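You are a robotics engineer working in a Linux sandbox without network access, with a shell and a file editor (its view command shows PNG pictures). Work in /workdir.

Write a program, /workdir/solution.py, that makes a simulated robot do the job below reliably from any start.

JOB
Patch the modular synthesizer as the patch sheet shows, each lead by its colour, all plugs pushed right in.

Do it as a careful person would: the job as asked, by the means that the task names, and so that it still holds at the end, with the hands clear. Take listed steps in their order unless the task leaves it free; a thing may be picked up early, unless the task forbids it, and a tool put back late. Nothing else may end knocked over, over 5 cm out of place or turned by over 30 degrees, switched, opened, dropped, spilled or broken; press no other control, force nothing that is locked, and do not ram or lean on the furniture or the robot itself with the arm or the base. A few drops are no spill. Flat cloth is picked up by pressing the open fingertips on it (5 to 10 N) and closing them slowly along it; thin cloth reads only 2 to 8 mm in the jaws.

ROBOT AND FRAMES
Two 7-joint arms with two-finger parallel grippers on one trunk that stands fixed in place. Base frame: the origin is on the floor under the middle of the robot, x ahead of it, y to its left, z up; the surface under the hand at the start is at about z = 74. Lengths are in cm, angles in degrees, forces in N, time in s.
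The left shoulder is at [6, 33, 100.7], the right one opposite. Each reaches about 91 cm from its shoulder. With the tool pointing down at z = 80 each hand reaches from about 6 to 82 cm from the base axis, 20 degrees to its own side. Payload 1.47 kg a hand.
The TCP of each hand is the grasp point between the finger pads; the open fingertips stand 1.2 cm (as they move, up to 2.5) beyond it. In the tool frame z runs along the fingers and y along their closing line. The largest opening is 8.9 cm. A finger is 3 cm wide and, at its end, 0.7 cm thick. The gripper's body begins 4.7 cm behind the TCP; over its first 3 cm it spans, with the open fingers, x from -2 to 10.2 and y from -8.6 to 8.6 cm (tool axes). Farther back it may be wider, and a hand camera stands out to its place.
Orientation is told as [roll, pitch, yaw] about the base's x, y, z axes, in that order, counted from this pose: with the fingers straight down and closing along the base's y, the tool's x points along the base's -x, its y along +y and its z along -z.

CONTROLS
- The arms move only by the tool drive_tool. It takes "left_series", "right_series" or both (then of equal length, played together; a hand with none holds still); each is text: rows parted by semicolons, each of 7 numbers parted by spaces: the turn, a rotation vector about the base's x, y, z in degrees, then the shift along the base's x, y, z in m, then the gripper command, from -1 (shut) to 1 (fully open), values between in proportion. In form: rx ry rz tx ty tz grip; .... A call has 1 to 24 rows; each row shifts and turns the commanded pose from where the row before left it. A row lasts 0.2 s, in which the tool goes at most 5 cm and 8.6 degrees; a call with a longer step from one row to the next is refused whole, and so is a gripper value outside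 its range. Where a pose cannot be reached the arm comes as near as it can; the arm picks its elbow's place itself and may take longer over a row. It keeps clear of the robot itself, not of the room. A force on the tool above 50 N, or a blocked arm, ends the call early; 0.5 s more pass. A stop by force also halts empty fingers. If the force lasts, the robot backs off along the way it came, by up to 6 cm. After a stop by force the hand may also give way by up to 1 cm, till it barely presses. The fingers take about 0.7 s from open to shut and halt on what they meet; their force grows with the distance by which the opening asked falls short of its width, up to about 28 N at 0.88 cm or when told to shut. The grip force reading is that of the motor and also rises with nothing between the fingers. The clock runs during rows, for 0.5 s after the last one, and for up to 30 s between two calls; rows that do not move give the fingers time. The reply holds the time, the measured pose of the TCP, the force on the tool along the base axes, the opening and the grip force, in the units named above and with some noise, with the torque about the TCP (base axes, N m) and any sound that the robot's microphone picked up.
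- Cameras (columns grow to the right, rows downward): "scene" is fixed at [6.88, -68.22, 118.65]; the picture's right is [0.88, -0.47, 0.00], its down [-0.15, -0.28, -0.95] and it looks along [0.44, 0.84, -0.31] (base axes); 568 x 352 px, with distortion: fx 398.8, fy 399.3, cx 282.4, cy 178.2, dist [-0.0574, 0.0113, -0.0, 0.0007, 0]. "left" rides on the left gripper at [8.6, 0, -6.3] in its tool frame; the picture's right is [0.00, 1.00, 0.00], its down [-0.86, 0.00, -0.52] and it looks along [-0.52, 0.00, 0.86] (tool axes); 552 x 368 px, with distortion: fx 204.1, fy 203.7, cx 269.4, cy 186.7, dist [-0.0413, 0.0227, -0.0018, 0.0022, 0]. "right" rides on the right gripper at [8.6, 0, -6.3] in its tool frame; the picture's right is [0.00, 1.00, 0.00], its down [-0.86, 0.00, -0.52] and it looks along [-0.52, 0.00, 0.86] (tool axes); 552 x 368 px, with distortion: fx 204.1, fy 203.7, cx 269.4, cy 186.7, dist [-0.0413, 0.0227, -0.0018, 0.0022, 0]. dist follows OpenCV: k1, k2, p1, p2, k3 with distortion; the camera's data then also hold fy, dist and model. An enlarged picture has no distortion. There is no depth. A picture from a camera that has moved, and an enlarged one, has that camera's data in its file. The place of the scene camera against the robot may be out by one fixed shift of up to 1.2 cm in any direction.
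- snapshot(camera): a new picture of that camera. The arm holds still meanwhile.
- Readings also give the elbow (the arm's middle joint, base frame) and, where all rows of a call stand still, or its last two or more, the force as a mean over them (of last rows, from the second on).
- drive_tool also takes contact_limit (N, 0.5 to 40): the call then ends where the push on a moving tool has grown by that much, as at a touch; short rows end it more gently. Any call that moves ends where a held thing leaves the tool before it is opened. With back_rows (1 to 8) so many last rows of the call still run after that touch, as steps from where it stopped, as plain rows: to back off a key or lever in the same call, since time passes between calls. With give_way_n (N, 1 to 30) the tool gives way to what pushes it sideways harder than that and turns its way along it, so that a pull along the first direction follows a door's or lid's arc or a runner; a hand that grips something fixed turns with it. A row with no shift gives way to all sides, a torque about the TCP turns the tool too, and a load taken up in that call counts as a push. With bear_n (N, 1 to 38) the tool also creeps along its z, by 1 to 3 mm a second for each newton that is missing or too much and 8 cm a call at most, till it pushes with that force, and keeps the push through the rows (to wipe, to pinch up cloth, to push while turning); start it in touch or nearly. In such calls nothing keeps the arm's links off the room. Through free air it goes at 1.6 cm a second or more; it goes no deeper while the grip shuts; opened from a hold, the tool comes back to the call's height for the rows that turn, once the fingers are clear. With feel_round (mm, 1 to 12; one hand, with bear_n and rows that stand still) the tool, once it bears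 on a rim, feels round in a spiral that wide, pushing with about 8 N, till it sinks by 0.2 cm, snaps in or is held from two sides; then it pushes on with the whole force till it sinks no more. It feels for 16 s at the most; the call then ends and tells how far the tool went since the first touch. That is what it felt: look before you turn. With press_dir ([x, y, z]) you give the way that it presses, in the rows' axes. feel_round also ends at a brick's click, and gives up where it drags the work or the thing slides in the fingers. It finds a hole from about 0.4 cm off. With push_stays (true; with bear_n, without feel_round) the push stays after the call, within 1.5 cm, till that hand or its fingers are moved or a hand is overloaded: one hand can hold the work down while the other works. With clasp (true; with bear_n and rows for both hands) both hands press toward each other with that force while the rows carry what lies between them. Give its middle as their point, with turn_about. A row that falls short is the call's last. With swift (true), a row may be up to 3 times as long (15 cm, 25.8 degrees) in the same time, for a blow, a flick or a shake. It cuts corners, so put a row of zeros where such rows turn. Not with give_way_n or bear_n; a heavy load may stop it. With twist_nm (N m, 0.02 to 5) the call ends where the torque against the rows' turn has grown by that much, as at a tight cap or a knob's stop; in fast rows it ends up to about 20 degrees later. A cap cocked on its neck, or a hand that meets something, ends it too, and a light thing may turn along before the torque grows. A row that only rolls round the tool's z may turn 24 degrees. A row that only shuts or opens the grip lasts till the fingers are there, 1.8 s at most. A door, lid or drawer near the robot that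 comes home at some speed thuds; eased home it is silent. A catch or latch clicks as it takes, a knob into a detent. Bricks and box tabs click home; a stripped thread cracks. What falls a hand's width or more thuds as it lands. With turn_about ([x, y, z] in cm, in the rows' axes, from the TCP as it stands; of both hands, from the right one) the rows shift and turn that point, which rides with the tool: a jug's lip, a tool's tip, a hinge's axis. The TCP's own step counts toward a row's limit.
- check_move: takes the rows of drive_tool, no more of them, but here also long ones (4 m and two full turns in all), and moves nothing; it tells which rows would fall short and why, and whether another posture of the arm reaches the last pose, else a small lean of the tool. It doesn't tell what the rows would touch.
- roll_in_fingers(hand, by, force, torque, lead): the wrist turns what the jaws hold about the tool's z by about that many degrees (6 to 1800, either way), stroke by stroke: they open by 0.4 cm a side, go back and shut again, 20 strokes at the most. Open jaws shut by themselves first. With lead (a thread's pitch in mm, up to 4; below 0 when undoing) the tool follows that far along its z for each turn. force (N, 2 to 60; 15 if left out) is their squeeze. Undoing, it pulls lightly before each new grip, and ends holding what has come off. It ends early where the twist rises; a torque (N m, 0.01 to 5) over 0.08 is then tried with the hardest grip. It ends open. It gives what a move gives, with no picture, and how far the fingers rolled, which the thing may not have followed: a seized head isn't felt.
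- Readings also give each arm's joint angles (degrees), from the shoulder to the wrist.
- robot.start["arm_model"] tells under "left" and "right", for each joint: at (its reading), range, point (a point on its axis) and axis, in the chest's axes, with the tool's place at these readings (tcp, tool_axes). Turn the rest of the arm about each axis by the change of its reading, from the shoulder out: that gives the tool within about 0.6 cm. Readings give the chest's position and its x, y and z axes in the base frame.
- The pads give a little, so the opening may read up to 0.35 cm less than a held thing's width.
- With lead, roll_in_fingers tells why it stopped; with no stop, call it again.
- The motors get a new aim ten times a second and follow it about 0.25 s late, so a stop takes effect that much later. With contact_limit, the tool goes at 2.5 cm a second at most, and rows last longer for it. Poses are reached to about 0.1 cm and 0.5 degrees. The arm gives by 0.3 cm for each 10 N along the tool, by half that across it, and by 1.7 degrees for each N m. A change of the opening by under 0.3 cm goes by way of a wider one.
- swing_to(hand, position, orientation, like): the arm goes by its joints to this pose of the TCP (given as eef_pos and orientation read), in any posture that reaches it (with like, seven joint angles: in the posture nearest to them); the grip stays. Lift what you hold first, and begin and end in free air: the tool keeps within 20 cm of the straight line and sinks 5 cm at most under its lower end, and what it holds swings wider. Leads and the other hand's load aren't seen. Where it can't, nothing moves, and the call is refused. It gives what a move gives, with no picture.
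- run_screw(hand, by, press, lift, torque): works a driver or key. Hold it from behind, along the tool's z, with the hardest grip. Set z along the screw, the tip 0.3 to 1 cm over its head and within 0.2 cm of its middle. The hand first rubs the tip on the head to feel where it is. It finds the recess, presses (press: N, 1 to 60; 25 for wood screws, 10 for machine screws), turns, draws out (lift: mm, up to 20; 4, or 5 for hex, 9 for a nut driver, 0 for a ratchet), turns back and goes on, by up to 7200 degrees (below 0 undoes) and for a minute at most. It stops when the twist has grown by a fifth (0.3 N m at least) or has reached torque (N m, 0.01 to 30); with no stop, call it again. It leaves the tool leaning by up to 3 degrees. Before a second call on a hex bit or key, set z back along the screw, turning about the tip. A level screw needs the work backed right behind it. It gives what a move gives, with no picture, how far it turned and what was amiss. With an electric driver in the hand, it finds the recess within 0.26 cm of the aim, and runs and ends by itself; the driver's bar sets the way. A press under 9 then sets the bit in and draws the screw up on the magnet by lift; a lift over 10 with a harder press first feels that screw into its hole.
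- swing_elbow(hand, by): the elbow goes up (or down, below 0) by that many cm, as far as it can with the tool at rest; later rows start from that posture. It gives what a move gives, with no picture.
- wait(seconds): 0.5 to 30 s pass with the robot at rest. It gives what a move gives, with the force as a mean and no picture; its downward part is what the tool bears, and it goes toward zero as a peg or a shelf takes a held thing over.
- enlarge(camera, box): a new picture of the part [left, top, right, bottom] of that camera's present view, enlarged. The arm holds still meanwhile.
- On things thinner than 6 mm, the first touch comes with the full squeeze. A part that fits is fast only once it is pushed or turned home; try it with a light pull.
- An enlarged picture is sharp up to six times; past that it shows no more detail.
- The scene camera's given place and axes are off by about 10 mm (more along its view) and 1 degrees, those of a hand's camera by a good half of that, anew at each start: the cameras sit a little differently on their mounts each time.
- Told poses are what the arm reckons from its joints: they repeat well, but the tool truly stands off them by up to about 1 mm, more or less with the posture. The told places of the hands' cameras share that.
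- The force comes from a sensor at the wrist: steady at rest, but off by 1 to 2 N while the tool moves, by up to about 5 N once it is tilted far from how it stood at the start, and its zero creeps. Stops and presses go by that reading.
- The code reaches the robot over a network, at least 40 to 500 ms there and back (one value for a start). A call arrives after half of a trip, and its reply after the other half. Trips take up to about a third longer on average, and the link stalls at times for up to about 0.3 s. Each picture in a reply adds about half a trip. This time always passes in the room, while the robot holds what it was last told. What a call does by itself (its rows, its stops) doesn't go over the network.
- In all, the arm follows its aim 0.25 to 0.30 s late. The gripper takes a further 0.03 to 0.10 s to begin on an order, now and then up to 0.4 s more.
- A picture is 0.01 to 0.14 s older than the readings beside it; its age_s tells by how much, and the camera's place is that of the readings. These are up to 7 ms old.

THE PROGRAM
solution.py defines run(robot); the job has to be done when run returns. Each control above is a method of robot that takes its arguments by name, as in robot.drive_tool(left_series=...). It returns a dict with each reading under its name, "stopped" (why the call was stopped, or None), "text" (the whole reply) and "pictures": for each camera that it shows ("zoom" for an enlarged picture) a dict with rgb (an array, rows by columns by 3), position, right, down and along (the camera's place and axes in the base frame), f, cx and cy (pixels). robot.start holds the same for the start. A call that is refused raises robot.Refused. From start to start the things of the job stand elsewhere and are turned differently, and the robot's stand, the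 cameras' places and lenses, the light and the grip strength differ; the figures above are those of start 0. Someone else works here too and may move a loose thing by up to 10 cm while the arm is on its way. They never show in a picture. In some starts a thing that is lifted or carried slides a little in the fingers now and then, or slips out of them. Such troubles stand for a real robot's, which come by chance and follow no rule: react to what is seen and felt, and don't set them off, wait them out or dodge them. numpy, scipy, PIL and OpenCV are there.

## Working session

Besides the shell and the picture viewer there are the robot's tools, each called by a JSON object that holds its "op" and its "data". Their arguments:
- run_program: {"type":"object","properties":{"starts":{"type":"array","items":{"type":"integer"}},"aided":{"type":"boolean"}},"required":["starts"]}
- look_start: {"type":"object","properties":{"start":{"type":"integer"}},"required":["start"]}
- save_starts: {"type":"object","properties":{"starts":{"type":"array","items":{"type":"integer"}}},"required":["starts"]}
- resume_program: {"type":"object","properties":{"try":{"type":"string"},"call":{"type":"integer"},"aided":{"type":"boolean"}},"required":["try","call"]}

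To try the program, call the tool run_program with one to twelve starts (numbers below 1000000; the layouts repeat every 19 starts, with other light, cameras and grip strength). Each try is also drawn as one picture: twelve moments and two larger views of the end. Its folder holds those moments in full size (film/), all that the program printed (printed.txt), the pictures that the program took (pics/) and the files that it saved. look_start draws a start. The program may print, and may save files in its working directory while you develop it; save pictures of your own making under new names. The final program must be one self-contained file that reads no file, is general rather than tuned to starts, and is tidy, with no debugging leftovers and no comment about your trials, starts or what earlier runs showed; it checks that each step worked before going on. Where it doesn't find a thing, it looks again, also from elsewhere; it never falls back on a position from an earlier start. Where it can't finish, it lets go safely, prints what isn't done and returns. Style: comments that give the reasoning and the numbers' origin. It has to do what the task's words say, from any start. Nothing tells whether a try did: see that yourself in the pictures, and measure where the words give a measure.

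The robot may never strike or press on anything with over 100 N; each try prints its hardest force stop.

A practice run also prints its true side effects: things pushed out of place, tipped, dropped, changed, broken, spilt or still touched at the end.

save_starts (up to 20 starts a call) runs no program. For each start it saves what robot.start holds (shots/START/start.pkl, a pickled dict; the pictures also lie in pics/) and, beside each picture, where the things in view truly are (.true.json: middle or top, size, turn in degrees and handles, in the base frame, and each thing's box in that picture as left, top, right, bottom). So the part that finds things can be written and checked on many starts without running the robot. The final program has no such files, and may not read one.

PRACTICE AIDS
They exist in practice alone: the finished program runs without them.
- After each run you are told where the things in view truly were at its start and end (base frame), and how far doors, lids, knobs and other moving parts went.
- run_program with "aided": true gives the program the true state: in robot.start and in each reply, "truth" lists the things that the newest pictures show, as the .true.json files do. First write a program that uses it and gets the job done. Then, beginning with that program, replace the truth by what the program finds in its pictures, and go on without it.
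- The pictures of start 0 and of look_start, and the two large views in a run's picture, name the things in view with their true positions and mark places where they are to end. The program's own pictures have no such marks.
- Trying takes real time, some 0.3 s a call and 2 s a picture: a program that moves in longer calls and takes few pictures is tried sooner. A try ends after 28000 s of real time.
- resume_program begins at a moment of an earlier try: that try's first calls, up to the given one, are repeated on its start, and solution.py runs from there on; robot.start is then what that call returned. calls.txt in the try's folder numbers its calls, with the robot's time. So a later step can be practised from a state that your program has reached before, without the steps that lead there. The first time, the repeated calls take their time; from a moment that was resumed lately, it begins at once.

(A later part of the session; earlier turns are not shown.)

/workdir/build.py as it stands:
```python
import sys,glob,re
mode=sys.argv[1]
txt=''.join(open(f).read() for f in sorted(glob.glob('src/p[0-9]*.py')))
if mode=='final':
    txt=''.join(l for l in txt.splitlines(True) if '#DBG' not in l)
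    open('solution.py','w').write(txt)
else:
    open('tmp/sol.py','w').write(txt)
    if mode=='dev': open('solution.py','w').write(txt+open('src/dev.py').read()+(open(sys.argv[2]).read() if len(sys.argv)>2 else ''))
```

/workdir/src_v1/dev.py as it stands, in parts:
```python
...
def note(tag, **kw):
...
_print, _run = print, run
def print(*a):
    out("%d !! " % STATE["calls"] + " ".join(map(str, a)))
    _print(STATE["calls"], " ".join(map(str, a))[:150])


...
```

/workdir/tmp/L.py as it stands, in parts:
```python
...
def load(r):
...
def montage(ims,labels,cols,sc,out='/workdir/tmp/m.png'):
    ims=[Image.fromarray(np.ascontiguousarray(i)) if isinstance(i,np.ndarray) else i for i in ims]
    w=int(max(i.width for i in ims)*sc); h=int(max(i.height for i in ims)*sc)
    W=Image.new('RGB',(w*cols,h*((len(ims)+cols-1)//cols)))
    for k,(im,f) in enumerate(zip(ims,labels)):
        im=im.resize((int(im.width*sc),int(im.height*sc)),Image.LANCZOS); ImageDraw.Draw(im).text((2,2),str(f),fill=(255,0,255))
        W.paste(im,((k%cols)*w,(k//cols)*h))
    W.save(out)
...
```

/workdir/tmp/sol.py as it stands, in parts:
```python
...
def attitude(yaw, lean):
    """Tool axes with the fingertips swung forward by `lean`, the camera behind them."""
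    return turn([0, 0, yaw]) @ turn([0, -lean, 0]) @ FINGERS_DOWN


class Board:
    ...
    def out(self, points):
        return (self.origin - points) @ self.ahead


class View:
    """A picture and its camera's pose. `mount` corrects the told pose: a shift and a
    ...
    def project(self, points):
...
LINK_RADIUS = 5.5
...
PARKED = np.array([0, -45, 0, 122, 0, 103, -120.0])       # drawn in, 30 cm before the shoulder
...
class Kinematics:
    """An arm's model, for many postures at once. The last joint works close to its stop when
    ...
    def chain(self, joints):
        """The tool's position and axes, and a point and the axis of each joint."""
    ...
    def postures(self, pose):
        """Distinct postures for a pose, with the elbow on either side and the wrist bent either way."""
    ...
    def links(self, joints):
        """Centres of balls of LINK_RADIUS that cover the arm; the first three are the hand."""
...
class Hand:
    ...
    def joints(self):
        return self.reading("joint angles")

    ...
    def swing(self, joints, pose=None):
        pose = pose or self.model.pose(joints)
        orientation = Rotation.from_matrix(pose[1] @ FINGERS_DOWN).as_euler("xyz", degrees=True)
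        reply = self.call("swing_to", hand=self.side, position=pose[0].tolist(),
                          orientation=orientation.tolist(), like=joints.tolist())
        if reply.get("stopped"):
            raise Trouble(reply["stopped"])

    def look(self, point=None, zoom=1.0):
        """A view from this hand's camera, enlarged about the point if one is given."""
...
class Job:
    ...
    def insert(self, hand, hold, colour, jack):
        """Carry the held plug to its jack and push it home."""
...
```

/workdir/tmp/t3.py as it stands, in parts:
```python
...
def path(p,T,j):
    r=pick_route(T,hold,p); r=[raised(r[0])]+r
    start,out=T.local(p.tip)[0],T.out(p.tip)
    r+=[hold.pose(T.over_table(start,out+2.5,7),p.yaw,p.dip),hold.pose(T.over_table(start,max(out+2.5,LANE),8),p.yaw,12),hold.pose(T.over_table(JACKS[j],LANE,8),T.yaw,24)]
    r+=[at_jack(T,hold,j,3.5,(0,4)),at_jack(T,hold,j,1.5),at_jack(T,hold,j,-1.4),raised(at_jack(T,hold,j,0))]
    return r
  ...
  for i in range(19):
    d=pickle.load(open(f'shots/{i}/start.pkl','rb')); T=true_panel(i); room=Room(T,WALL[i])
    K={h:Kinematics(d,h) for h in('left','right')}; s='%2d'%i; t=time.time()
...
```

```bash
cd /workdir; grep -v "travel\|swung" runs/010_start0/log.txt | cut -c1-200 | sed -n 1,135p; cat runs/010_start2/calls.txt
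```

```text
3 t0 sheet score=0.73 patch={'yellow': [1, 5], 'red': [3, 4], 'blue': [6, 9], 'green': [8, 10]}
17 t22 calibrated side=left n=4 mount=[-0.4   0.16  0.18 -0.41  0.22 -0.35] origin=[50.31 14.63 80.12] yaw=-1.85 wall=63.88
19 t25 survey view=019_left colour=yellow plugs=[(47.75 45.93 74.53 y22.5 d0.0 s0.93) (50.61 42.37 74.53 y22.3 d0.0 s0.92)] seated={} TRUE [47.82 46.02 74.5 ] y24 d0 [50.62 42.42 74.5 ] y24 d0
19 t25 re-lay side=left spot=(42.38 41.90 74.53 y28.2 d0.0 s1.00)
25 t34 fit views=[023_zoom 025_zoom] colour=yellow rough=(47.75 45.93 74.53 y22.5 d0.0 s0.93) plug=(47.94 45.93 74.68 y23.7 d-0.1 s0.83) TRUE [47.82 46.02 74.5 ] y24 d0 [50.62 42.42 74.5 ] y24 d0
29 t40 joints q=[ 15.7  16.7 -42.9 149.8 -59.9 -13.1  61.8] predicted=[[-3.52 -2.95  3.7   0.43  0.13  2.75 -1.25]]
29 t40 grasp touched=True sunk=0.13 flat=True opening=1.06 off=[ 0.03  0.01 -0.14]
37 t54 survey view=037_left colour=yellow plugs=[(42.08 41.94 74.53 y25.5 d0.0 s0.92) (46.27 36.84 74.53 y14.6 d0.0 s0.91)] seated={} TRUE [42.12 42.01 74.5 ] y27 d0 [46.41 36.94 74.5 ] y16 d0
37 t54 choice side=left colour=yellow jack=1 plug=(46.27 36.84 74.53 y14.6 d0.0 s0.91) merit=9.06
43 t62 fit views=[041_zoom 043_zoom] colour=yellow rough=(46.27 36.84 74.53 y14.6 d0.0 s0.91) plug=(46.70 36.93 74.42 y16.1 d-0.4 s0.82) TRUE [42.12 42.01 74.5 ] y27 d0 [46.41 36.94 74.5 ] y16 d0
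47 t68 joints q=[-164.7  -13.6  151.7  139.6 -132.6   -6.3  -41.1] predicted=[[ 7.1  -0.35 -6.87 -0.5  -0.94 -1.46  1.9 ]]
47 t68 grasp touched=True sunk=-0.18 flat=True opening=1.06 off=[-0.01  0.02  0.18]
48 t71 joints q=[-116.4  -24.5  105.   123.7 -150.2  -53.8  -30.8] predicted=[[-0.5   1.17  1.06 -0.05 -1.4   0.67  1.47]]
50 t72 in hand view=050_zoom colour=yellow expected=(46.68 31.26 86.35 y-1.9 d24.1 s1.00) plug=(46.63 31.25 86.36 y-1.5 d23.1 s0.74) d=[-0.05  0.01  0.04] TRUE [40.13 39.81 74.9 ] y69 d17 [46.4  31.31
52 t74 stand-off view=052_zoom seen=B jack=1 d=[-0.01 -0.01 -0.07]
54 t79 try offset=(0, 0) touched=False tip=[ 0.04  0.04 -0.82] force=[1.34 0.77 1.72]
54 t79    step tip=[ 0.04  0.04 -0.82] force=[1.34 0.77 1.72]
55 t80    step tip=[ 0.05  0.04 -0.96] force=[0.35 0.33 5.17]
56 t81    step tip=[ 0.04  0.04 -1.16] force=[0.75 1.35 9.01]
      57 ['heard: snap']
57 t82    step tip=[ 0.02  0.03 -1.43] force=[0.25 0.63 8.92]
58 t82    step tip=[ 0.02  0.02 -1.42] force=[ 0.44  1.28 15.56]
59 t83 unloaded tip=[ 0.03  0.04 -1.43] force=[-0.68 -1.87 -3.66]
62 t86    step tip=[ 0.06 -0.29 -0.71] force=[-0.11  0.3  -0.19]
63 t87    step tip=[ 0.06 -0.29 -0.71] force=[-0.42  1.32  6.63]
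64 t88    step tip=[ 0.06 -0.33 -0.86] force=[-0.09  1.62 11.35]
65 t88    step tip=[ 0.04 -0.36 -0.88] force=[-0.07  2.28 18.98]
66 t89 unloaded tip=[ 0.04 -0.29 -0.87] force=[-0.18  2.33 -4.98]
70 t94 survey view=070_left colour=yellow plugs=[(40.48 39.22 74.53 y59.8 d0.0 s0.96)] seated={1: 'yellow'} TRUE [40.4  39.33 74.5 ] y60 d0 [49.4  28.21 80.6 ] y-3 d23
70 t94 choice side=left colour=yellow jack=5 plug=(40.48 39.22 74.53 y59.8 d0.0 s0.96) merit=-2.52
74 t99 fit views=[072_zoom 074_zoom] colour=yellow rough=(40.48 39.22 74.53 y59.8 d0.0 s0.96) plug=(40.53 39.33 74.57 y60.3 d0.9 s0.84) TRUE [40.4  39.33 74.5 ] y60 d0 [49.4  28.21 80.6 ] y-3 d23
78 t105 joints q=[-111.   -38.5  103.   139.7 -132.7  -23.3   17.5] predicted=[[ 1.54 -0.76 -1.89 -0.17 -0.19 -1.38 -0.01]]
78 t105 grasp touched=True sunk=-0.01 flat=True opening=1.06 off=[-0.06  0.03 -0.  ]
79 t109 joints q=[-100.3  -30.4  110.4  116.4 -145.6  -57.4   -9.2] predicted=[[-0.97  0.91  1.59 -0.35 -1.37  0.42  1.34]]
81 t111 in hand view=081_zoom colour=yellow expected=(46.27 16.33 86.24 y-2.3 d24.0 s1.00) plug=(46.33 16.33 86.20 y-2.5 d23.7 s0.68) d=[ 0.07 -0.    0.  ] TRUE [46.22 16.32 86.1 ] y24 d24 [49.4  28.2
83 t113 stand-off view=083_zoom seen=B jack=5 d=[ 0.02  0.01 -0.01]
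85 t117 try offset=(0, 0) touched=False tip=[ 0.05  0.02 -0.71] force=[0.06 0.46 2.17]
      86 ['heard: snap']
86 t119 bear tip=[ 0.06 -0.   -1.34] force=[-0.5   0.3   6.94] text=heard: snap stopped=None
90 t124 bear tip=[ 0.02 -0.37 -1.16] force=[-2.17  1.78 15.43] text= stopped=None
96 t133 survey view=096_left colour=red plugs=[(40.74 17.14 74.53 y8.8 d0.0 s0.98) (40.29 12.63 74.53 y9.1 d0.0 s0.97)] seated={1: 'yellow', 5: 'yellow'} TRUE [40.9  17.27 74.5 ] y9 d0 [40.4  12.67 74
96 t133 choice side=left colour=red jack=3 plug=(40.74 17.14 74.53 y8.8 d0.0 s0.98) merit=8.81
102 t139 fit views=[100_zoom 102_zoom] colour=red rough=(40.74 17.14 74.53 y8.8 d0.0 s0.98) plug=(40.93 17.20 74.48 y9.5 d0.3 s0.84) TRUE [40.9  17.27 74.5 ] y9 d0 [40.4  12.67 74.5 ] y9 d0
106 t145 joints q=[ 11.2   4.4  10.7 153.5 -85.5  12.9 -66. ] predicted=[[-3.3  -1.24  3.5   0.7   3.62  0.24 -3.37]]
106 t145 grasp touched=True sunk=-0.10 flat=True opening=1.06 off=[-0.   -0.02  0.1 ]
107 t147 joints q=[  38.3  -14.5  -16.   148.5   -5.5   45.5 -155.6] predicted=[[-1.66  0.13  1.66 -0.1   0.51  0.06 -0.04]]
109 t149 in hand view=109_zoom colour=red expected=(46.32 19.27 86.43 y-1.6 d23.9 s1.00) plug=(46.42 19.30 86.35 y-1.6 d23.3 s0.75) d=[0.12 0.03 0.  ] TRUE [46.3  19.41 86.3 ] y-2 d24 [40.89 13.37 75.
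111 t151 stand-off view=111_zoom seen=B jack=3 d=[ 0.02 -0.04  0.04]
113 t155 try offset=(0, 0) touched=False tip=[-0.01 -0.02 -0.78] force=[ 0.34 -0.02  1.51]
113 t155    step tip=[-0.01 -0.02 -0.78] force=[ 0.34 -0.02  1.51]
114 t156    step tip=[ 0.01 -0.02 -0.96] force=[0.2  0.66 3.68]
115 t157    step tip=[ 0.01 -0.08 -1.12] force=[0.02 1.8  8.25]
      116 ['heard: snap']
116 t158    step tip=[-0.   -0.09 -1.42] force=[-0.09  0.04  7.03]
117 t159    step tip=[-0.   -0.08 -1.57] force=[-0.03  1.11  9.8 ]
118 t159    step tip=[-0.   -0.2  -1.58] force=[-0.59  2.84 18.7 ]
119 t160 unloaded tip=[-0.01  0.01 -1.56] force=[ 0.54 -2.07 -6.42]
122 t164    step tip=[ 0.05 -0.34 -0.76] force=[ 0.19  0.07 -0.41]
123 t164    step tip=[ 0.03 -0.37 -0.76] force=[-0.5  1.8  7.5]
124 t165    step tip=[ 0.02 -0.47 -0.78] force=[-0.6   2.2  14.47]
125 t166    step tip=[ 0.01 -0.55 -0.86] force=[-0.47  2.78 19.33]
126 t167 unloaded tip=[ 0.01 -0.39 -0.87] force=[ 0.44  1.86 -4.66]
130 t172 survey view=130_left colour=red plugs=[(41.28 13.72 74.53 y-58.7 d0.0 s0.96)] seated={1: 'yellow', 5: 'yellow', 3: 'red'} TRUE [49.2  22.21 80.6 ] y-3 d24 [41.39 13.77 74.5 ] y-57 d0
130 t172 choice side=left colour=red jack=4 plug=(41.28 13.72 74.53 y-58.7 d0.0 s0.96) merit=-0.80
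136 t183 fit views=[134_zoom 136_zoom] colour=red rough=(41.28 13.72 74.53 y-58.7 d0.0 s0.96) plug=(41.37 13.56 74.53 y-57.2 d0.5 s0.84) TRUE [49.2  22.21 80.6 ] y-3 d24 [41.39 13.77 74.5 ] y-57 d0
140 t190 joints q=[ 18.4   7.3  14.6 150.3  86.4   7.9  70.6] predicted=[[ 1.18 -1.32 -1.29  0.75 -4.07  0.57  4.14]]
140 t190 grasp touched=True sunk=-0.05 flat=True opening=1.06 off=[-0.07  0.04  0.05]
141 t194 joints q=[-40.7 -29.   62.2 146.6  32.4  52.8 175.2] predicted=[[-7.4  -8.53  6.   -0.87  9.38  5.24 -7.18]]
143 t196 in hand view=143_zoom colour=red expected=(46.37 19.23 86.32 y-1.5 d23.9 s1.00) plug=(46.47 19.26 86.23 y-1.6 d23.7 s0.70) d=[ 0.12  0.02 -0.03] TRUE [49.2  22.21 80.6 ] y-3 d24 [46.42 19.39 
145 t197 stand-off view=145_zoom seen=B jack=4 d=[ 0.06 -0.06  0.08]
147 t202 try offset=(0, 0) touched=False tip=[-0.04  0.02 -0.83] force=[-0.12  0.67  2.93]
148 t204 bear tip=[-0.   -0.06 -1.34] force=[-0.59 -0.19  7.06] text= stopped=None
      152 ['heard: snap']
152 t209 bear tip=[-0.01 -0.37 -1.13] force=[-0.63  2.58 13.87] text=heard: snap stopped=None
156 t214 survey view=156_left colour=blue plugs=[(39.53 -1.28 74.53 y-5.6 d0.0 s0.99) (38.67 3.18 74.53 y-4.9 d0.0 s0.97)] seated={1: 'yellow', 5: 'yellow', 3: 'red', 4: 'red'} TRUE [39.    3.31 74.5 
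156 t214 choice side=left colour=blue jack=6 plug=(38.67 3.18 74.53 y-4.9 d0.0 s0.97) merit=8.95
162 t225 fit views=[160_zoom 162_zoom] colour=blue rough=(38.67 3.18 74.53 y-4.9 d0.0 s0.97) plug=(38.99 3.17 74.50 y-4.7 d0.3 s0.84) TRUE [39.    3.31 74.5 ] y-4 d0 [39.9  -1.19 74.5 ] y-4 d0
166 t231 joints q=[ -73.1  -22.5  124.   150.4   -2.8    0.8 -126.4] predicted=[[ 0.97  1.35 -1.94 -0.06 -3.92  1.19  2.68]]
166 t231 grasp touched=True sunk=-0.08 flat=True opening=1.06 off=[-0.01  0.09  0.07]
167 t234 joints q=[ -10.1  -14.2   36.8  145.8   11.8   46.3 -164.3] predicted=[[ 0.16 -0.24 -0.16  0.23  0.04 -0.12  0.01]]
169 t236 in hand view=169_zoom colour=blue expected=(46.23 16.26 86.34 y-1.8 d24.1 s1.00) plug=(46.31 16.30 86.28 y-2.0 d24.3 s0.60) d=[ 0.1   0.03 -0.04] TRUE [46.2  16.41 86.2 ] y-2 d24 [37.21  7.6 
171 t238 stand-off view=171_zoom seen=B jack=6 d=[ 0.03 -0.05  0.03]
173 t243 try offset=(0, 0) touched=True tip=[-0.01  0.03 -0.72] force=[-0.31 -0.12 -0.48]
173 t243    step tip=[-0.01  0.03 -0.72] force=[-0.31 -0.12 -0.48]
174 t244    step tip=[-0.03  0.02 -0.88] force=[-0.53  0.34  2.69]
175 t244    step tip=[-0.02 -0.04 -1.08] force=[-0.92  0.68  6.58]
176 t245    step tip=[-0.   -0.07 -1.34] force=[-1.1   0.93  7.24]
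      177 ['heard: snap']
177 t246    step tip=[ 0.   -0.06 -1.55] force=[-1.28  1.1   8.09]
178 t247    step tip=[ 0.02 -0.1  -1.57] force=[-1.95  3.18 16.71]
179 t248 unloaded tip=[-0.04  0.1  -1.57] force=[ 1.47 -2.05 -5.24]
182 t251    step tip=[ 0.03 -0.33 -0.73] force=[ 0.29  0.03 -0.32]
183 t252    step tip=[ 0.02 -0.34 -0.73] force=[-1.12  1.77  6.85]
184 t253    step tip=[-0.   -0.45 -0.75] force=[-1.96  2.98 16.18]
185 t254 unloaded tip=[-0.03 -0.31 -0.74] force=[ 1.35  1.89 -4.24]
189 t258 survey view=189_left colour=blue plugs=[(38.66 4.11 74.53 y-77.1 d0.0 s0.97)] seated={1: 'yellow', 5: 'yellow', 3: 'red', 4: 'red', 6: 'blue'} TRUE [49.   13.21 80.6 ] y-2 d24 [38.85  4.09 74
189 t258 choice side=left colour=blue jack=9 plug=(38.66 4.11 74.53 y-77.1 d0.0 s0.97) merit=-0.31
195 t268 fit views=[193_zoom 195_zoom] colour=blue rough=(38.66 4.11 74.53 y-77.1 d0.0 s0.97) plug=(38.70 3.98 74.59 y-75.9 d1.8 s0.83) TRUE [49.   13.21 80.6 ] y-2 d24 [38.85  4.09 74.5 ] y-76 d1
199 t274 joints q=[  3.4  13.9  39.5 146.8  61.8   5.4  84. ] predicted=[[-0.67 -1.59  0.36  0.47 -2.25  1.28  2.28]]
199 t274 grasp touched=True sunk=-0.00 flat=True opening=1.06 off=[0.02 0.01 0.  ]
200 t279 joints q=[-56.3 -59.4  83.1 127.7  61.3  77.1 175.3] predicted=[[-1.17 -8.83 -2.77 -0.31  5.66  7.09 -2.7 ]]
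202 t281 in hand view=202_zoom colour=blue expected=(45.89 4.24 86.31 y-1.9 d24.0 s1.00) plug=(45.94 4.31 86.33 y-2.6 d24.9 s0.69) d=[ 0.04  0.04 -0.01] TRUE [49.   13.21 80.6 ] y-2 d24 [46.11  4.47 8
204 t282 stand-off view=204_zoom seen=B jack=9 d=[ 0.04 -0.09  0.07]
206 t287 try offset=(0, 0) touched=True tip=[-0.03 -0.04 -0.78] force=[ 0.18 -1.03 -1.12]
      207 ['heard: snap']
207 t289 bear tip=[-0.03 -0.03 -1.35] force=[-0.31  1.43  7.11] text=heard: snap stopped=None
211 t294 bear tip=[-0.02 -0.42 -1.07] force=[-0.16  2.23 15.89] text= stopped=None
226 t320 calibrated side=right n=4 mount=[-0.2  -0.32 -1.41 -0.2   0.11 -0.12] origin=[50.36 14.78 80.11] yaw=-1.79 wall=63.88
228 t323 survey view=228_right colour=green plugs=[(49.19 -23.18 74.53 y-18.7 d0.0 s0.89) (51.72 -19.40 74.53 y-18.4 d0.0 s0.87)] seated={1: 'yellow', 5: 'yellow', 3: 'red', 4: 'red', 6: 'blue', 9: 'b
228 t323 choice side=right colour=green jack=10 plug=(51.72 -19.40 74.53 y-18.4 d0.0 s0.87) merit=7.86
232 t327 fit views=[230_zoom 232_zoom] colour=green rough=(51.72 -19.40 74.53 y-18.4 d0.0 s0.87) plug=(51.79 -19.43 74.45 y-18.6 d-0.1 s0.77) TRUE [ 51.71 -19.43  74.5 ] y-19 d0 [ 49.21 -23.24  74.5 ]
236 t333 joints q=[ 25.9  16.4 -10.2 138.5 -63.   11.9 -84.2] predicted=[[-5.09 -1.06  5.47  0.01 -0.45  1.86 -0.08]]
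236 t333 grasp touched=True sunk=-0.10 flat=True opening=1.06 off=[-0.02 -0.05  0.09]
237 t337 joints q=[  44.3    8.     2.8  123.9   -0.4   48.2 -131. ] predicted=[[ 0.03 -0.25 -0.13  0.23  0.02 -0.01  0.05]]
239 t339 in hand view=239_zoom colour=green expected=(45.80 1.36 86.39 y-1.7 d24.0 s1.00) plug=(45.84 1.43 86.35 y-1.8 d23.9 s0.54) d=[ 0.05  0.07 -0.01] TRUE [45.7  1.3 86.3] y-1 d24 [ 35.07 -12.71  
241 t341 stand-off view=241_zoom seen=B jack=10 d=[-0.   -0.01 -0.  ]
243 t345 try offset=(0, 0) touched=False tip=[ 0.02  0.04 -0.71] force=[-1.04 -0.06  2.09]
243 t345    step tip=[ 0.02  0.04 -0.71] force=[-1.04 -0.06  2.09]
244 t346    step tip=[ 0.    0.02 -0.91] force=[-0.39  0.44  3.93]
245 t347    step tip=[-0.01 -0.03 -1.07] force=[1.23 1.66 8.8 ]
      246 ['heard: snap']
246 t348    step tip=[-0.04 -0.03 -1.4 ] force=[1.09 1.   7.09]
247 t349    step tip=[-0.02 -0.02 -1.49] force=[ 0.71  0.46 11.02]
248 t349    step tip=[-0.04 -0.08 -1.51] force=[ 2.56  1.78 16.91]
249 t350 unloaded tip=[ 0.01 -0.02 -1.5 ] force=[-2.42 -1.8  -1.37]
252 t353    step tip=[ 0.09 -0.23 -0.84] force=[0.1  0.41 0.07]
253 t354    step tip=[ 0.04 -0.29 -0.84] force=[1.7  2.35 8.  ]
254 t355    step tip=[ 0.02 -0.34 -0.86] force=[ 2.24  2.22 12.96]
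255 t356    step tip=[-0.04 -0.39 -0.86] force=[ 3.28  2.59 17.8 ]
256 t357 unloaded tip=[ 0.05 -0.29 -0.87] force=[-2.34  0.55 -0.99]
260 t361 survey view=260_right colour=green plugs=[(35.39 -12.40 74.53 y-89.3 d0.0 s0.94)] seated={1: 'yellow', 5: 'yellow', 3: 'red', 4: 'red', 6: 'blue', 9: 'blue', 10: 'green'} TRUE [48.6  1.2 80.6
260 t361 choice side=right colour=green jack=8 plug=(35.39 -12.40 74.53 y-89.3 d0.0 s0.94) merit=-2.29
264 t366 fit views=[262_zoom 264_zoom] colour=green rough=(35.39 -12.40 74.53 y-89.3 d0.0 s0.94) plug=(35.42 -12.45 74.54 y-89.2 d0.3 s0.76) TRUE [48.6  1.2 80.6] y0 d23 [ 35.4 -12.5  74.5] y-89 d0
268 t373 joints q=[ 45.9  14.   -1.  135.8 -22.6  49.5 -28.3] predicted=[[ 0.46 -0.75 -0.52 -0.29  0.8   1.02 -0.87]]
268 t373 grasp touched=True sunk=-0.02 flat=True opening=1.06 off=[-0.06  0.02  0.02]
1 0.1 s snapshot
2 0.2 s snapshot
3 3.1 s enlarge
4 5.1 s drive_tool
5 6.0 s drive_tool
6 8.3 s swing_to
```

View /workdir/runs/010_start2/film.png

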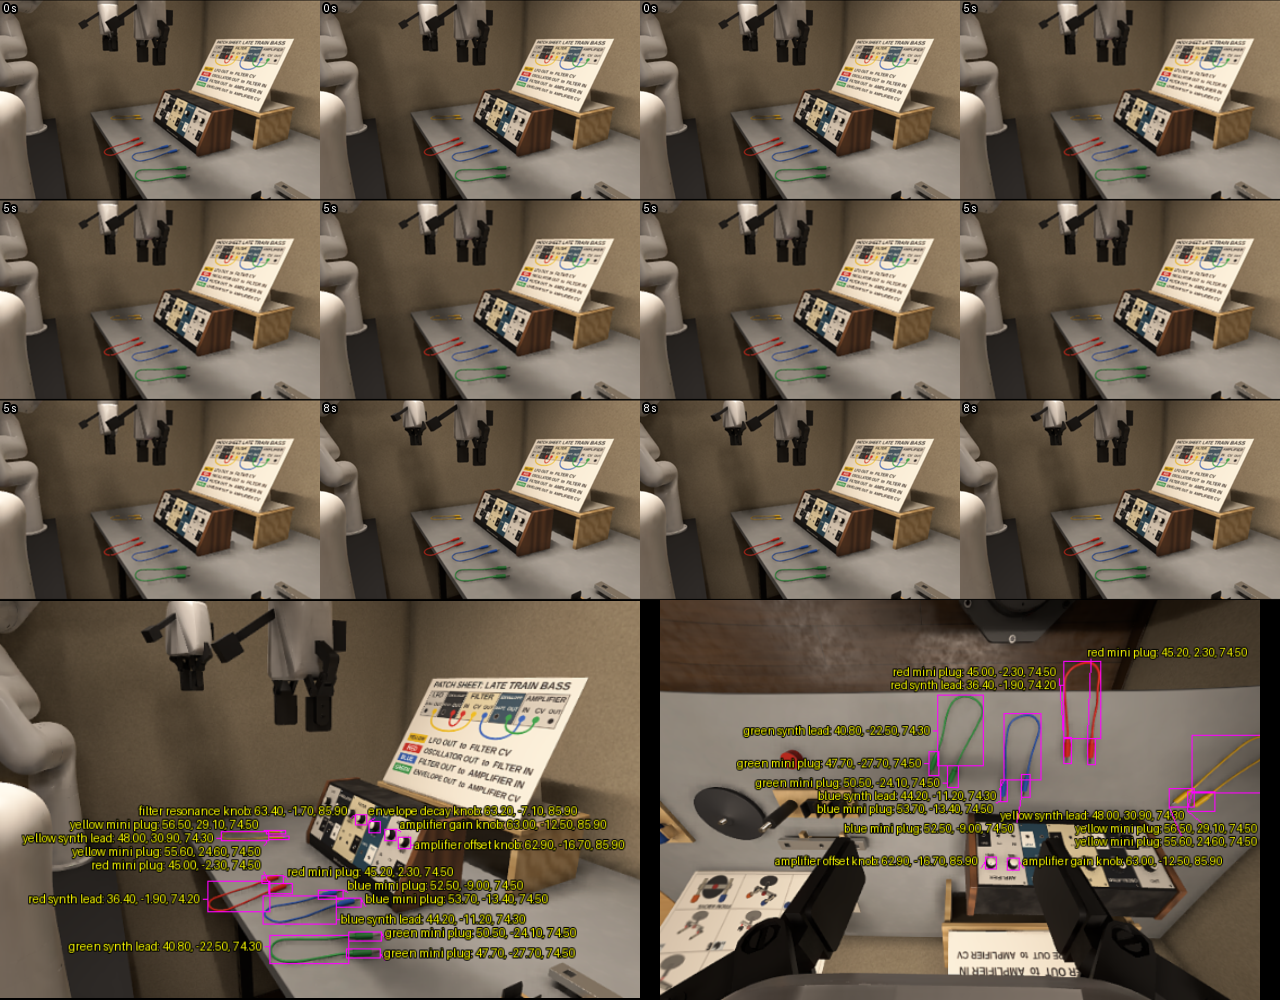

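```bash
cd /workdir && cat > tmp/x1.py <<'E'

def _run(robot):
    job=Job(robot); h=job.hands[0]
    _print(robot.start['text'])
    _print(h.model.links(h.joints[None])[0])
    h.grip=-0.5
    r=robot.snapshot(camera='left')
    r=robot.snapshot(camera='scene')
    r=robot.wait(seconds=1); _print(r['left_joint angles'],r['left_wrist_force'])
E
python3 build.py dev tmp/x1.py; cat runs/010_start2/log.txt | head; python3 - <<'E'
import sys; sys.path.insert(0,'/workdir/tmp')
from L import *
montage([Image.open(f'/workdir/shots/{i}/pics/000_left.png').convert('RGB') for i in (2,3,5,11)],(2,3,5,11),2,1.2)
E
```

```text
3 t0 sheet score=0.68 patch={'yellow': [1, 5], 'red': [3, 4], 'blue': [6, 9], 'green': [8, 10]}
Traceback (most recent call last):
  File "solution.py", line 1335, in run
    _run(Spy(robot))
    ~~~~^^^^^^^^^^^^
  File "solution.py", line 1255, in run
    Job(robot).run()
    ~~~~~~~~~~~~~~^^
  File "solution.py", line 1237, in run
    self.park(hand)
```

{"op": "resume_program", "data": {"try": "010_start2", "call": 6}}

```text
start 2: the program ran to its end; ended at 8 s after 0 calls; force stops 0; side effects: none; picture: runs/011_start2/film.png
truly, at the start (base frame, cm): yellow synth lead middle [48.0, 30.9, 74.3]; yellow mini plug middle [56.5, 29.1, 74.5], turned -118.0 degrees; yellow mini plug middle [55.6, 24.6, 74.5], turned -118.0 degrees; red synth lead middle [36.4, -1.9, 74.2]; red mini plug middle [45.2, 2.3, 74.5], turned -77.0 degrees; red mini plug middle [45.0, -2.3, 74.5], turned -77.0 degrees; blue synth lead middle [44.2, -11.2, 74.3]; blue mini plug middle [52.5, -9.0, 74.5], turned -90.0 degrees; blue mini plug middle [53.7, -13.4, 74.5], turned -90.0 degrees; green synth lead middle [40.8, -22.5, 74.3]; green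 mini plug middle [50.5, -24.1, 74.5], turned -112.0 degrees; green mini plug middle [47.7, -27.7, 74.5], turned -111.0 degrees; amplifier offset knob middle [62.9, -16.7, 85.9], turned to 25.0 degrees (shut -140.0, open 140.0); amplifier gain knob middle [63.0, -12.5, 85.9], turned to -40.0 degrees (shut -140.0, open 140.0); oscillator tune knob middle [63.7, 7.9, 85.9], turned to 25.0 degrees (shut -140.0, open 140.0); filter frequency knob middle [63.5, 2.5, 85.9], turned to -40.0 degrees (shut -140.0, open 140.0)
truly, at the end (base frame, cm): yellow synth lead middle [48.0, 30.9, 74.3]; yellow mini plug middle [56.5, 29.1, 74.5], turned -118.0 degrees; yellow mini plug middle [55.6, 24.6, 74.5], turned -118.0 degrees; red synth lead middle [36.4, -1.9, 74.2]; red mini plug middle [45.2, 2.3, 74.5], turned -77.0 degrees; red mini plug middle [45.0, -2.3, 74.5], turned -77.0 degrees; blue synth lead middle [44.2, -11.2, 74.3]; blue mini plug middle [52.5, -9.0, 74.5], turned -90.0 degrees; blue mini plug middle [53.7, -13.4, 74.5], turned -90.0 degrees; green synth lead middle [40.8, -22.5, 74.3]; green mini plug middle [50.5, -24.1, 74.5], turned -112.0 degrees; green mini plug middle [47.7, -27.7, 74.5], turned -111.0 degrees; amplifier offset knob middle [62.9, -16.7, 85.9], turned to 25.0 degrees (shut -140.0, open 140.0); amplifier gain knob middle [63.0, -12.5, 85.9], turned to -40.0 degrees (shut -140.0, open 140.0); envelope decay knob middle [63.2, -7.1, 85.9], turned to 70.0 degrees (shut -140.0, open 140.0); filter resonance knob middle [63.4, -1.7, 85.9], turned to 25.0 degrees (shut -140.0, open 140.0)
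truly, parts that move: amplifier offset knob turns from -140 (shut) to 140 (open) degrees: 25 at the start, 25 to 25 on the way, 25 at the end; amplifier gain knob turns from -140 (shut) to 140 (open) degrees: -40 at the start, -40 to -40 on the way, -40 at the end; oscillator tune knob turns from -140 (shut) to 140 (open) degrees: 25 at the start, 25 to 25 on the way, 25 at the end; filter frequency knob turns from -140 (shut) to 140 (open) degrees: -40 at the start, -40 to -40 on the way, -40 at the end; envelope decay knob turns from -140 (shut) to 140 (open) degrees: 70 at the start, 70 to 70 on the way, 70 at the end; filter resonance knob turns from -140 (shut) to 140 (open) degrees: 25 at the start, 25 to 25 on the way, 25 at the end
Traceback (most recent call last):
  File "solution.py", line 1335, in run
    _run(Spy(robot))
    ~~~~^^^^^^^^^^^^
  File "solution.py", line 1344, in _run
    job=Job(robot); h=job.hands[0]
  File "solution.py", line 867, in __init__
    self.hands = [Hand(robot, side, self.readings) for side in ("left", "right")]
                  ~~~~^^^^^^^^^^^^^^^^^^^^^^^^^^^^
  File "solution.py", line 697, in __init__
    self.first_picture, self.first_pose = robot.start["pictures"][side], self.pose
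                                          ~~~~~~~~~~~~~~~~~~~~~~~^^^^^^
KeyError: 'left'
```

View /workdir/tmp/m.png

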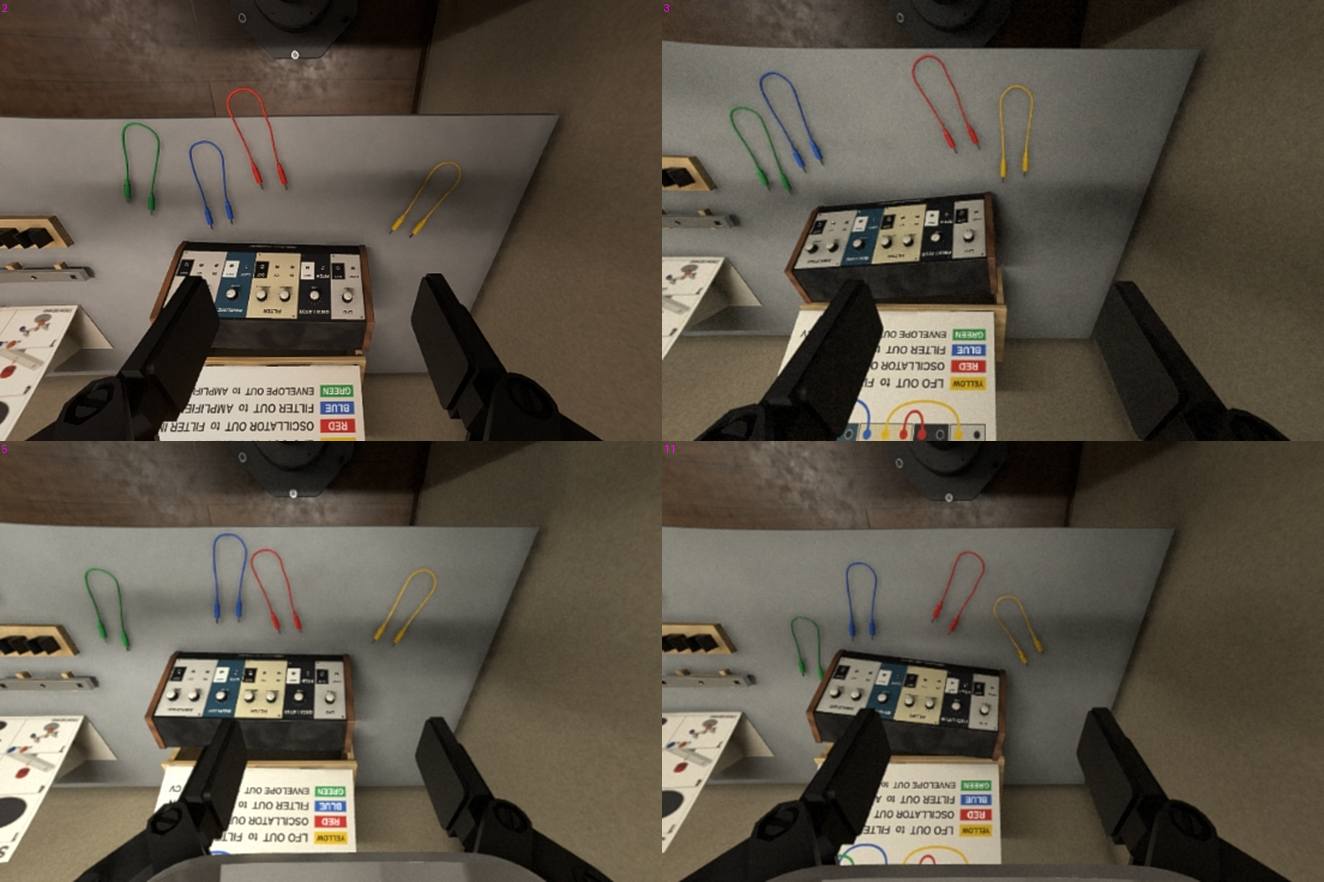

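```bash
cd /workdir && cat > solution.py <<'E'
def run(robot):
    print([(k,v) for k,v in robot.start.items() if k.startswith('left') or k=='stopped'])
    r=robot.wait(seconds=1); print(r['left_joint angles'],r['left_wrist_force'])
    r=robot.snapshot(camera='scene')
E
```

```text
(no output)
```

{"op": "resume_program", "data": {"try": "010_start2", "call": 6}}

```text
start 2: the program ran to its end; ended at 10 s after 2 calls; force stops 0; side effects: none; picture: runs/012_start2/film.png
truly, at the start (base frame, cm): yellow synth lead middle [48.0, 30.9, 74.3]; yellow mini plug middle [56.5, 29.1, 74.5], turned -118.0 degrees; yellow mini plug middle [55.6, 24.6, 74.5], turned -118.0 degrees; red synth lead middle [36.4, -1.9, 74.2]; red mini plug middle [45.2, 2.3, 74.5], turned -77.0 degrees; red mini plug middle [45.0, -2.3, 74.5], turned -77.0 degrees; blue synth lead middle [44.2, -11.2, 74.3]; blue mini plug middle [52.5, -9.0, 74.5], turned -90.0 degrees; blue mini plug middle [53.7, -13.4, 74.5], turned -90.0 degrees; green synth lead middle [40.8, -22.5, 74.3]; green mini plug middle [50.5, -24.1, 74.5], turned -112.0 degrees; green mini plug middle [47.7, -27.7, 74.5], turned -111.0 degrees; amplifier offset knob middle [62.9, -16.7, 85.9], turned to 25.0 degrees (shut -140.0, open 140.0); amplifier gain knob middle [63.0, -12.5, 85.9], turned to -40.0 degrees (shut -140.0, open 140.0); oscillator tune knob middle [63.7, 7.9, 85.9], turned to 25.0 degrees (shut -140.0, open 140.0); filter frequency knob middle [63.5, 2.5, 85.9], turned to -40.0 degrees (shut -140.0, open 140.0)
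truly, at the end (base frame, cm): yellow synth lead middle [48.0, 30.9, 74.3]; yellow mini plug middle [56.5, 29.1, 74.5], turned -118.0 degrees; yellow mini plug middle [55.6, 24.6, 74.5], turned -118.0 degrees; red synth lead middle [36.4, -1.9, 74.2]; red mini plug middle [45.2, 2.3, 74.5], turned -77.0 degrees; red mini plug middle [45.0, -2.3, 74.5], turned -77.0 degrees; blue synth lead middle [44.2, -11.2, 74.3]; blue mini plug middle [52.5, -9.0, 74.5], turned -90.0 degrees; blue mini plug middle [53.7, -13.4, 74.5], turned -90.0 degrees; green synth lead middle [40.8, -22.5, 74.3]; green mini plug middle [50.5, -24.1, 74.5], turned -112.0 degrees; green mini plug middle [47.7, -27.7, 74.5], turned -111.0 degrees; amplifier offset knob middle [62.9, -16.7, 85.9], turned to 25.0 degrees (shut -140.0, open 140.0); amplifier gain knob middle [63.0, -12.5, 85.9], turned to -40.0 degrees (shut -140.0, open 140.0); envelope decay knob middle [63.2, -7.1, 85.9], turned to 70.0 degrees (shut -140.0, open 140.0); filter resonance knob middle [63.4, -1.7, 85.9], turned to 25.0 degrees (shut -140.0, open 140.0)
truly, parts that move: amplifier offset knob turns from -140 (shut) to 140 (open) degrees: 25 at the start, 25 to 25 on the way, 25 at the end; amplifier gain knob turns from -140 (shut) to 140 (open) degrees: -40 at the start, -40 to -40 on the way, -40 at the end; oscillator tune knob turns from -140 (shut) to 140 (open) degrees: 25 at the start, 25 to 25 on the way, 25 at the end; filter frequency knob turns from -140 (shut) to 140 (open) degrees: -40 at the start, -40 to -40 on the way, -40 at the end; envelope decay knob turns from -140 (shut) to 140 (open) degrees: 70 at the start, 70 to 70 on the way, 70 at the end; filter resonance knob turns from -140 (shut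) to 140 (open) degrees: 25 at the start, 25 to 25 on the way, 25 at the end
[('stopped', 'stopped (left hand): the arm was blocked; the commanded pose is now the measured one'), ('left_eef_pos', [35.79, 23.09, 114.07]), ('left_orientation', [-0.9, 1.0, 28.9]), ('left_wrist_force', [0.2, -0.3, 0.3]), ('left_wrist_torque', [0.05, 0.02, 0.01]), ('left_opening', 2.27), ('left_finger_force', 0.0), ('left_joint angles', [21.3, -29.6, -2.7, 115.8, 0.0, 93.7, -132.1]), ('left_elbow', [-3.09, 36.81, 128.8])]
[21.4, -29.6, -2.7, 115.8, 0.0, 93.8, -132.1] [0.0, -0.5, 0.1]
```

```bash
cd /workdir && cat > tmp/x1.py <<'E'

def _run(robot):
    job=Job(robot); L,R=job.hands
    L.swing(np.array([45,-45,0,122,0,103,-120.]))
    pose=(np.array([44,-8,118.]),attitude(135,58))
    f=R.model.postures(pose); q=f[np.argmin(np.abs(f-PARKED)[:,:6].sum(1))]; out(str(q))
    R.swing(q,pose)
    for j in ([48,-45,0,122,0,103,-120.],[48,-10,0,160,0,30,-120.],[0,-45,0,122,0,103,-120.],[100,-40,0,122,0,103,-120.]):
        L.swing(np.array(j,float)); note('arm',view=R.look(),zoom=R.look(np.array([6,33,118.]),1.8),q=L.joints)
E
python3 build.py dev tmp/x1.py
```

```text
(no output)
```

{"op": "run_program", "data": {"starts": [0], "aided": true}}

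```text
start 0: the program ran to its end; ended at 15 s after 14 calls; force stops 0; side effects: none; picture: runs/013_start0/film.png
truly, at the start (base frame, cm): yellow synth lead middle [41.3, 40.6, 74.3]; yellow mini plug middle [48.0, 46.1, 74.5], turned -66.0 degrees; yellow mini plug middle [50.8, 42.5, 74.5], turned -66.0 degrees; red synth lead middle [32.0, 13.6, 74.3]; red mini plug middle [41.1, 17.3, 74.5], turned -81.0 degrees; red mini plug middle [40.6, 12.7, 74.5], turned -81.0 degrees; blue synth lead middle [30.7, 1.6, 74.3]; blue mini plug middle [39.2, 3.3, 74.5], turned -94.0 degrees; blue mini plug middle [40.1, -1.2, 74.5], turned -94.0 degrees; green synth lead middle [42.2, -18.5, 74.3]; green mini plug middle [51.9, -19.5, 74.5], turned -109.0 degrees; green mini plug middle [49.4, -23.3, 74.5], turned -108.0 degrees; amplifier offset knob middle [51.7, -0.9, 85.9], turned to 25.0 degrees (shut -140.0, open 140.0); amplifier gain knob middle [51.8, 3.3, 85.9], turned to -40.0 degrees (shut -140.0, open 140.0); envelope decay knob middle [51.9, 8.7, 85.9], turned to 70.0 degrees (shut -140.0, open 140.0); filter resonance knob middle [52.1, 14.1, 85.9], turned to 25.0 degrees (shut -140.0, open 140.0)
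truly, at the end (base frame, cm): yellow synth lead middle [41.3, 40.6, 74.3]; yellow mini plug middle [48.0, 46.1, 74.5], turned -66.0 degrees; yellow mini plug middle [50.8, 42.5, 74.5], turned -66.0 degrees; red synth lead middle [32.0, 13.6, 74.3]; red mini plug middle [41.1, 17.3, 74.5], turned -81.0 degrees; red mini plug middle [40.6, 12.7, 74.5], turned -81.0 degrees; blue synth lead middle [30.7, 1.6, 74.3]; blue mini plug middle [39.2, 3.3, 74.5], turned -94.0 degrees; blue mini plug middle [40.1, -1.2, 74.5], turned -94.0 degrees; green synth lead middle [42.2, -18.5, 74.3]; green mini plug middle [51.9, -19.5, 74.5], turned -109.0 degrees; green mini plug middle [49.4, -23.3, 74.5], turned -108.0 degrees; amplifier offset knob middle [51.7, -0.9, 85.9], turned to 25.0 degrees (shut -140.0, open 140.0); amplifier gain knob middle [51.8, 3.3, 85.9], turned to -40.0 degrees (shut -140.0, open 140.0); envelope decay knob middle [51.9, 8.7, 85.9], turned to 70.0 degrees (shut -140.0, open 140.0); filter resonance knob middle [52.1, 14.1, 85.9], turned to 25.0 degrees (shut -140.0, open 140.0)
truly, parts that move: amplifier offset knob turns from -140 (shut) to 140 (open) degrees: 25 at the start, 25 to 25 on the way, 25 at the end; amplifier gain knob turns from -140 (shut) to 140 (open) degrees: -40 at the start, -40 to -40 on the way, -40 at the end; envelope decay knob turns from -140 (shut) to 140 (open) degrees: 70 at the start, 70 to 70 on the way, 70 at the end; filter resonance knob turns from -140 (shut) to 140 (open) degrees: 25 at the start, 25 to 25 on the way, 25 at the end; filter frequency knob turns from -140 (shut) to 140 (open) degrees: -40 at the start, -40 to -40 on the way, -40 at the end; lfo rate knob turns from -140 (shut) to 140 (open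) degrees: -40 at the start, -40 to -40 on the way, -40 at the end
```

```bash
cd /workdir && cat > tmp/t9.py <<'E'
import sys; sys.path.insert(0,'/workdir/tmp')
from L import *
d=pickle.load(open('shots/0/start.pkl','rb')); K=Kinematics(d,'left')
ims=[]
for t,c,k in load(13):
    v=k['zoom']; im=np.ascontiguousarray((255*(v.rgb/255.)**0.7).astype(np.uint8))
    im=cv2.resize(im,None,fx=1.4,fy=1.4)
    P=K.chain(k['q'][None])[2][0]
    for b in K.links(k['q'][None])[0]:
        z=(b-v.eye)@v.axes[2]
        if z>5: cv2.circle(im,tuple((1.4*v.project(b)).astype(int).tolist()),int(1.4*v.f*LINK_RADIUS/z),(255,0,0),1)
    for p in P: cv2.circle(im,tuple((1.4*v.project(p)).astype(int).tolist()),3,(0,255,0),-1)
    ims.append(im)
montage(ims,range(4),2,1)
E
python3 tmp/t9.py
```

```text
(no output)
```

View /workdir/tmp/m.png

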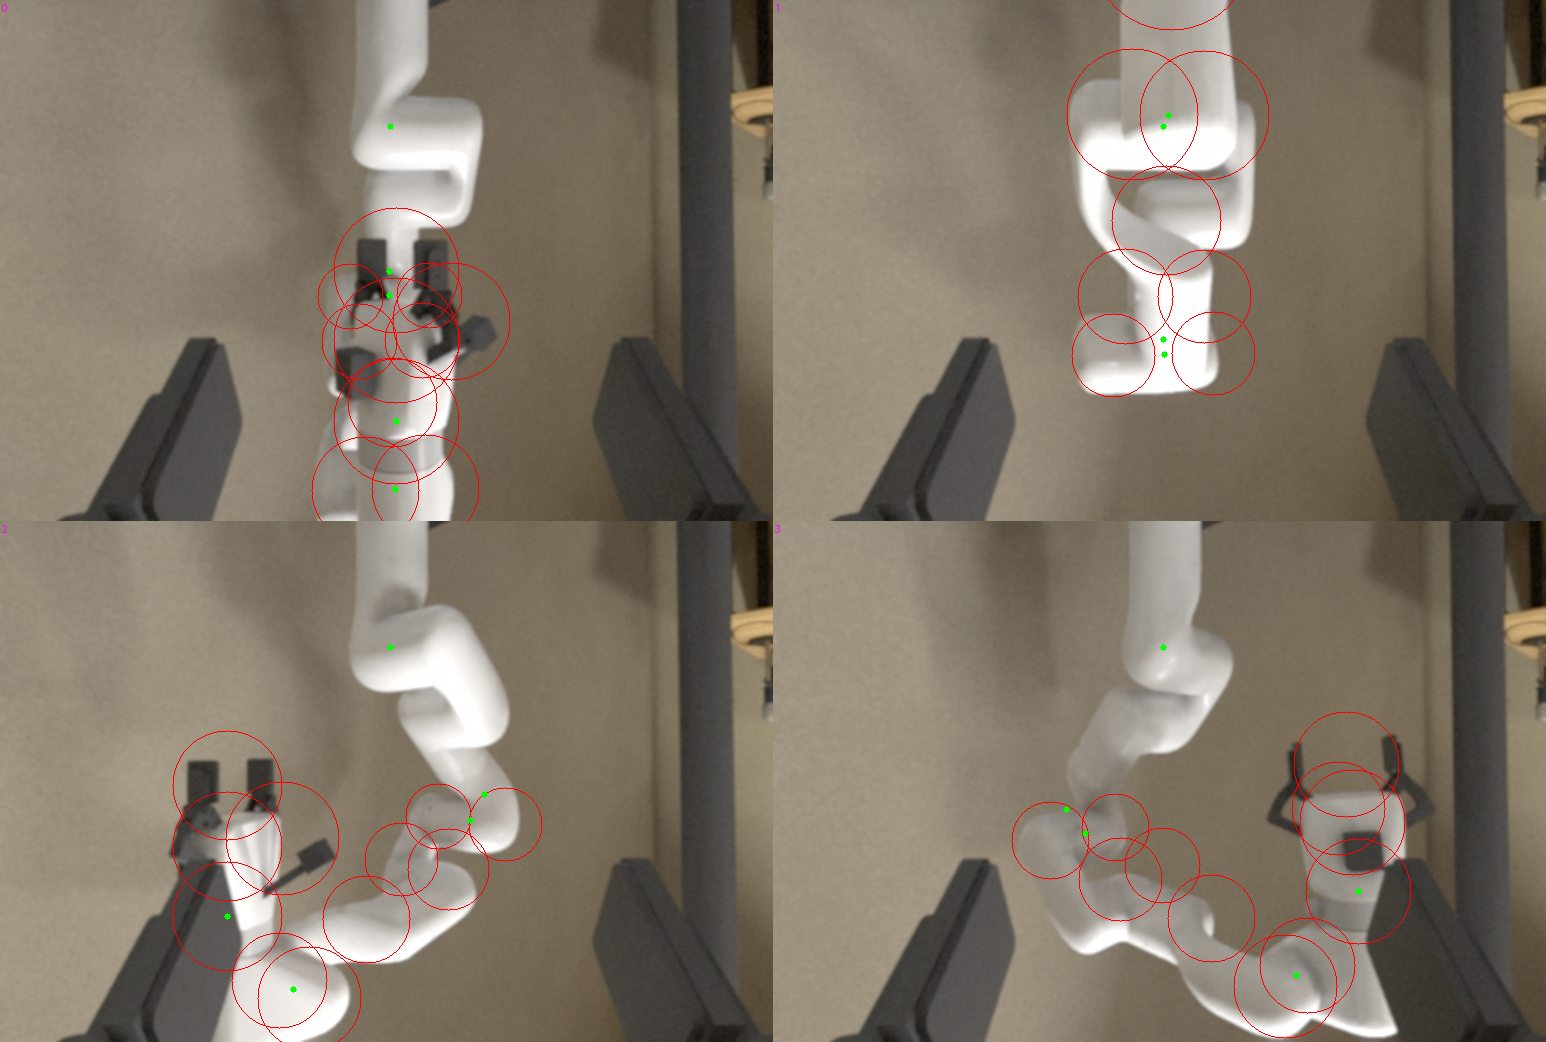

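```bash
cd /workdir && cat > tmp/t9.py <<'E'
import sys; sys.path.insert(0,'/workdir/tmp')
from L import *
d=pickle.load(open('shots/0/start.pkl','rb')); K=Kinematics(d,'left')
# joint's pivot, along (joint, cm), aside (joint, cm)
B=np.array([(1,2,0,1,-8.5),(1,2,13,1,-8),(1,2,20,1,0),(3,4,0,3,0),(3,4,0,3,7.5),(5,4,-23,3,7),(5,4,-22,3,0),(5,4,-11,5,2),(5,4,0,5,4),(5,4,0,5,0),(6,6,0,5,0),(6,6,-11,5,0)])
def balls(K,q):
    pos,ax,P,H=[x[0] for x in K.chain(q[None])]
    i=B.astype(int)
    A=H*K.sense
    return P[i[:,0]]+B[:,2:3]*A[i[:,1]]+B[:,4:5]*H[i[:,3]]*-K.sense
ims=[]
def draw(v,K,q,Z=1.4):
    im=np.ascontiguousarray((255*(v.rgb/255.)**0.7).astype(np.uint8))
    im=cv2.resize(im,None,fx=Z,fy=Z)
    for n,b in enumerate(balls(K,q)):
        z=(b-v.eye)@v.axes[2]
        if z>8: 
            p=tuple((Z*v.project(b)).astype(int).tolist()); cv2.circle(im,p,int(Z*v.f*LINK_RADIUS/z),(255,0,0),1); cv2.putText(im,str(n),p,0,.5,(0,0,255))
    return im
for t,c,k in load(13): ims.append(draw(k['zoom'],K,k['q']))
for i in (10,3):
    d=pickle.load(open(f'shots/{i}/start.pkl','rb')); ims.append(draw(View(d['pictures']['scene']),Kinematics(d,'left'),np.array(d['left_joint angles'])))
montage(ims,range(6),2,0.9)
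print(K.chain(PARKED[None])[3], Kinematics(d,'right').chain(PARKED[None])[3])
E
python3 tmp/t9.py
```

```text
[[[ 0.    0.   -1.  ]
  [-0.    1.    0.  ]
  [ 0.71  0.   -0.71]
  [-0.    1.    0.  ]
  [-0.97 -0.   -0.22]
  [-0.    1.   -0.  ]
  [-0.   -0.    1.  ]]] [[[ 0.    0.    1.  ]
  [-0.    1.   -0.  ]
  [-0.71 -0.    0.71]
  [-0.    1.    0.  ]
  [ 0.97  0.    0.22]
  [-0.    1.    0.  ]
  [ 0.    0.   -1.  ]]]
```

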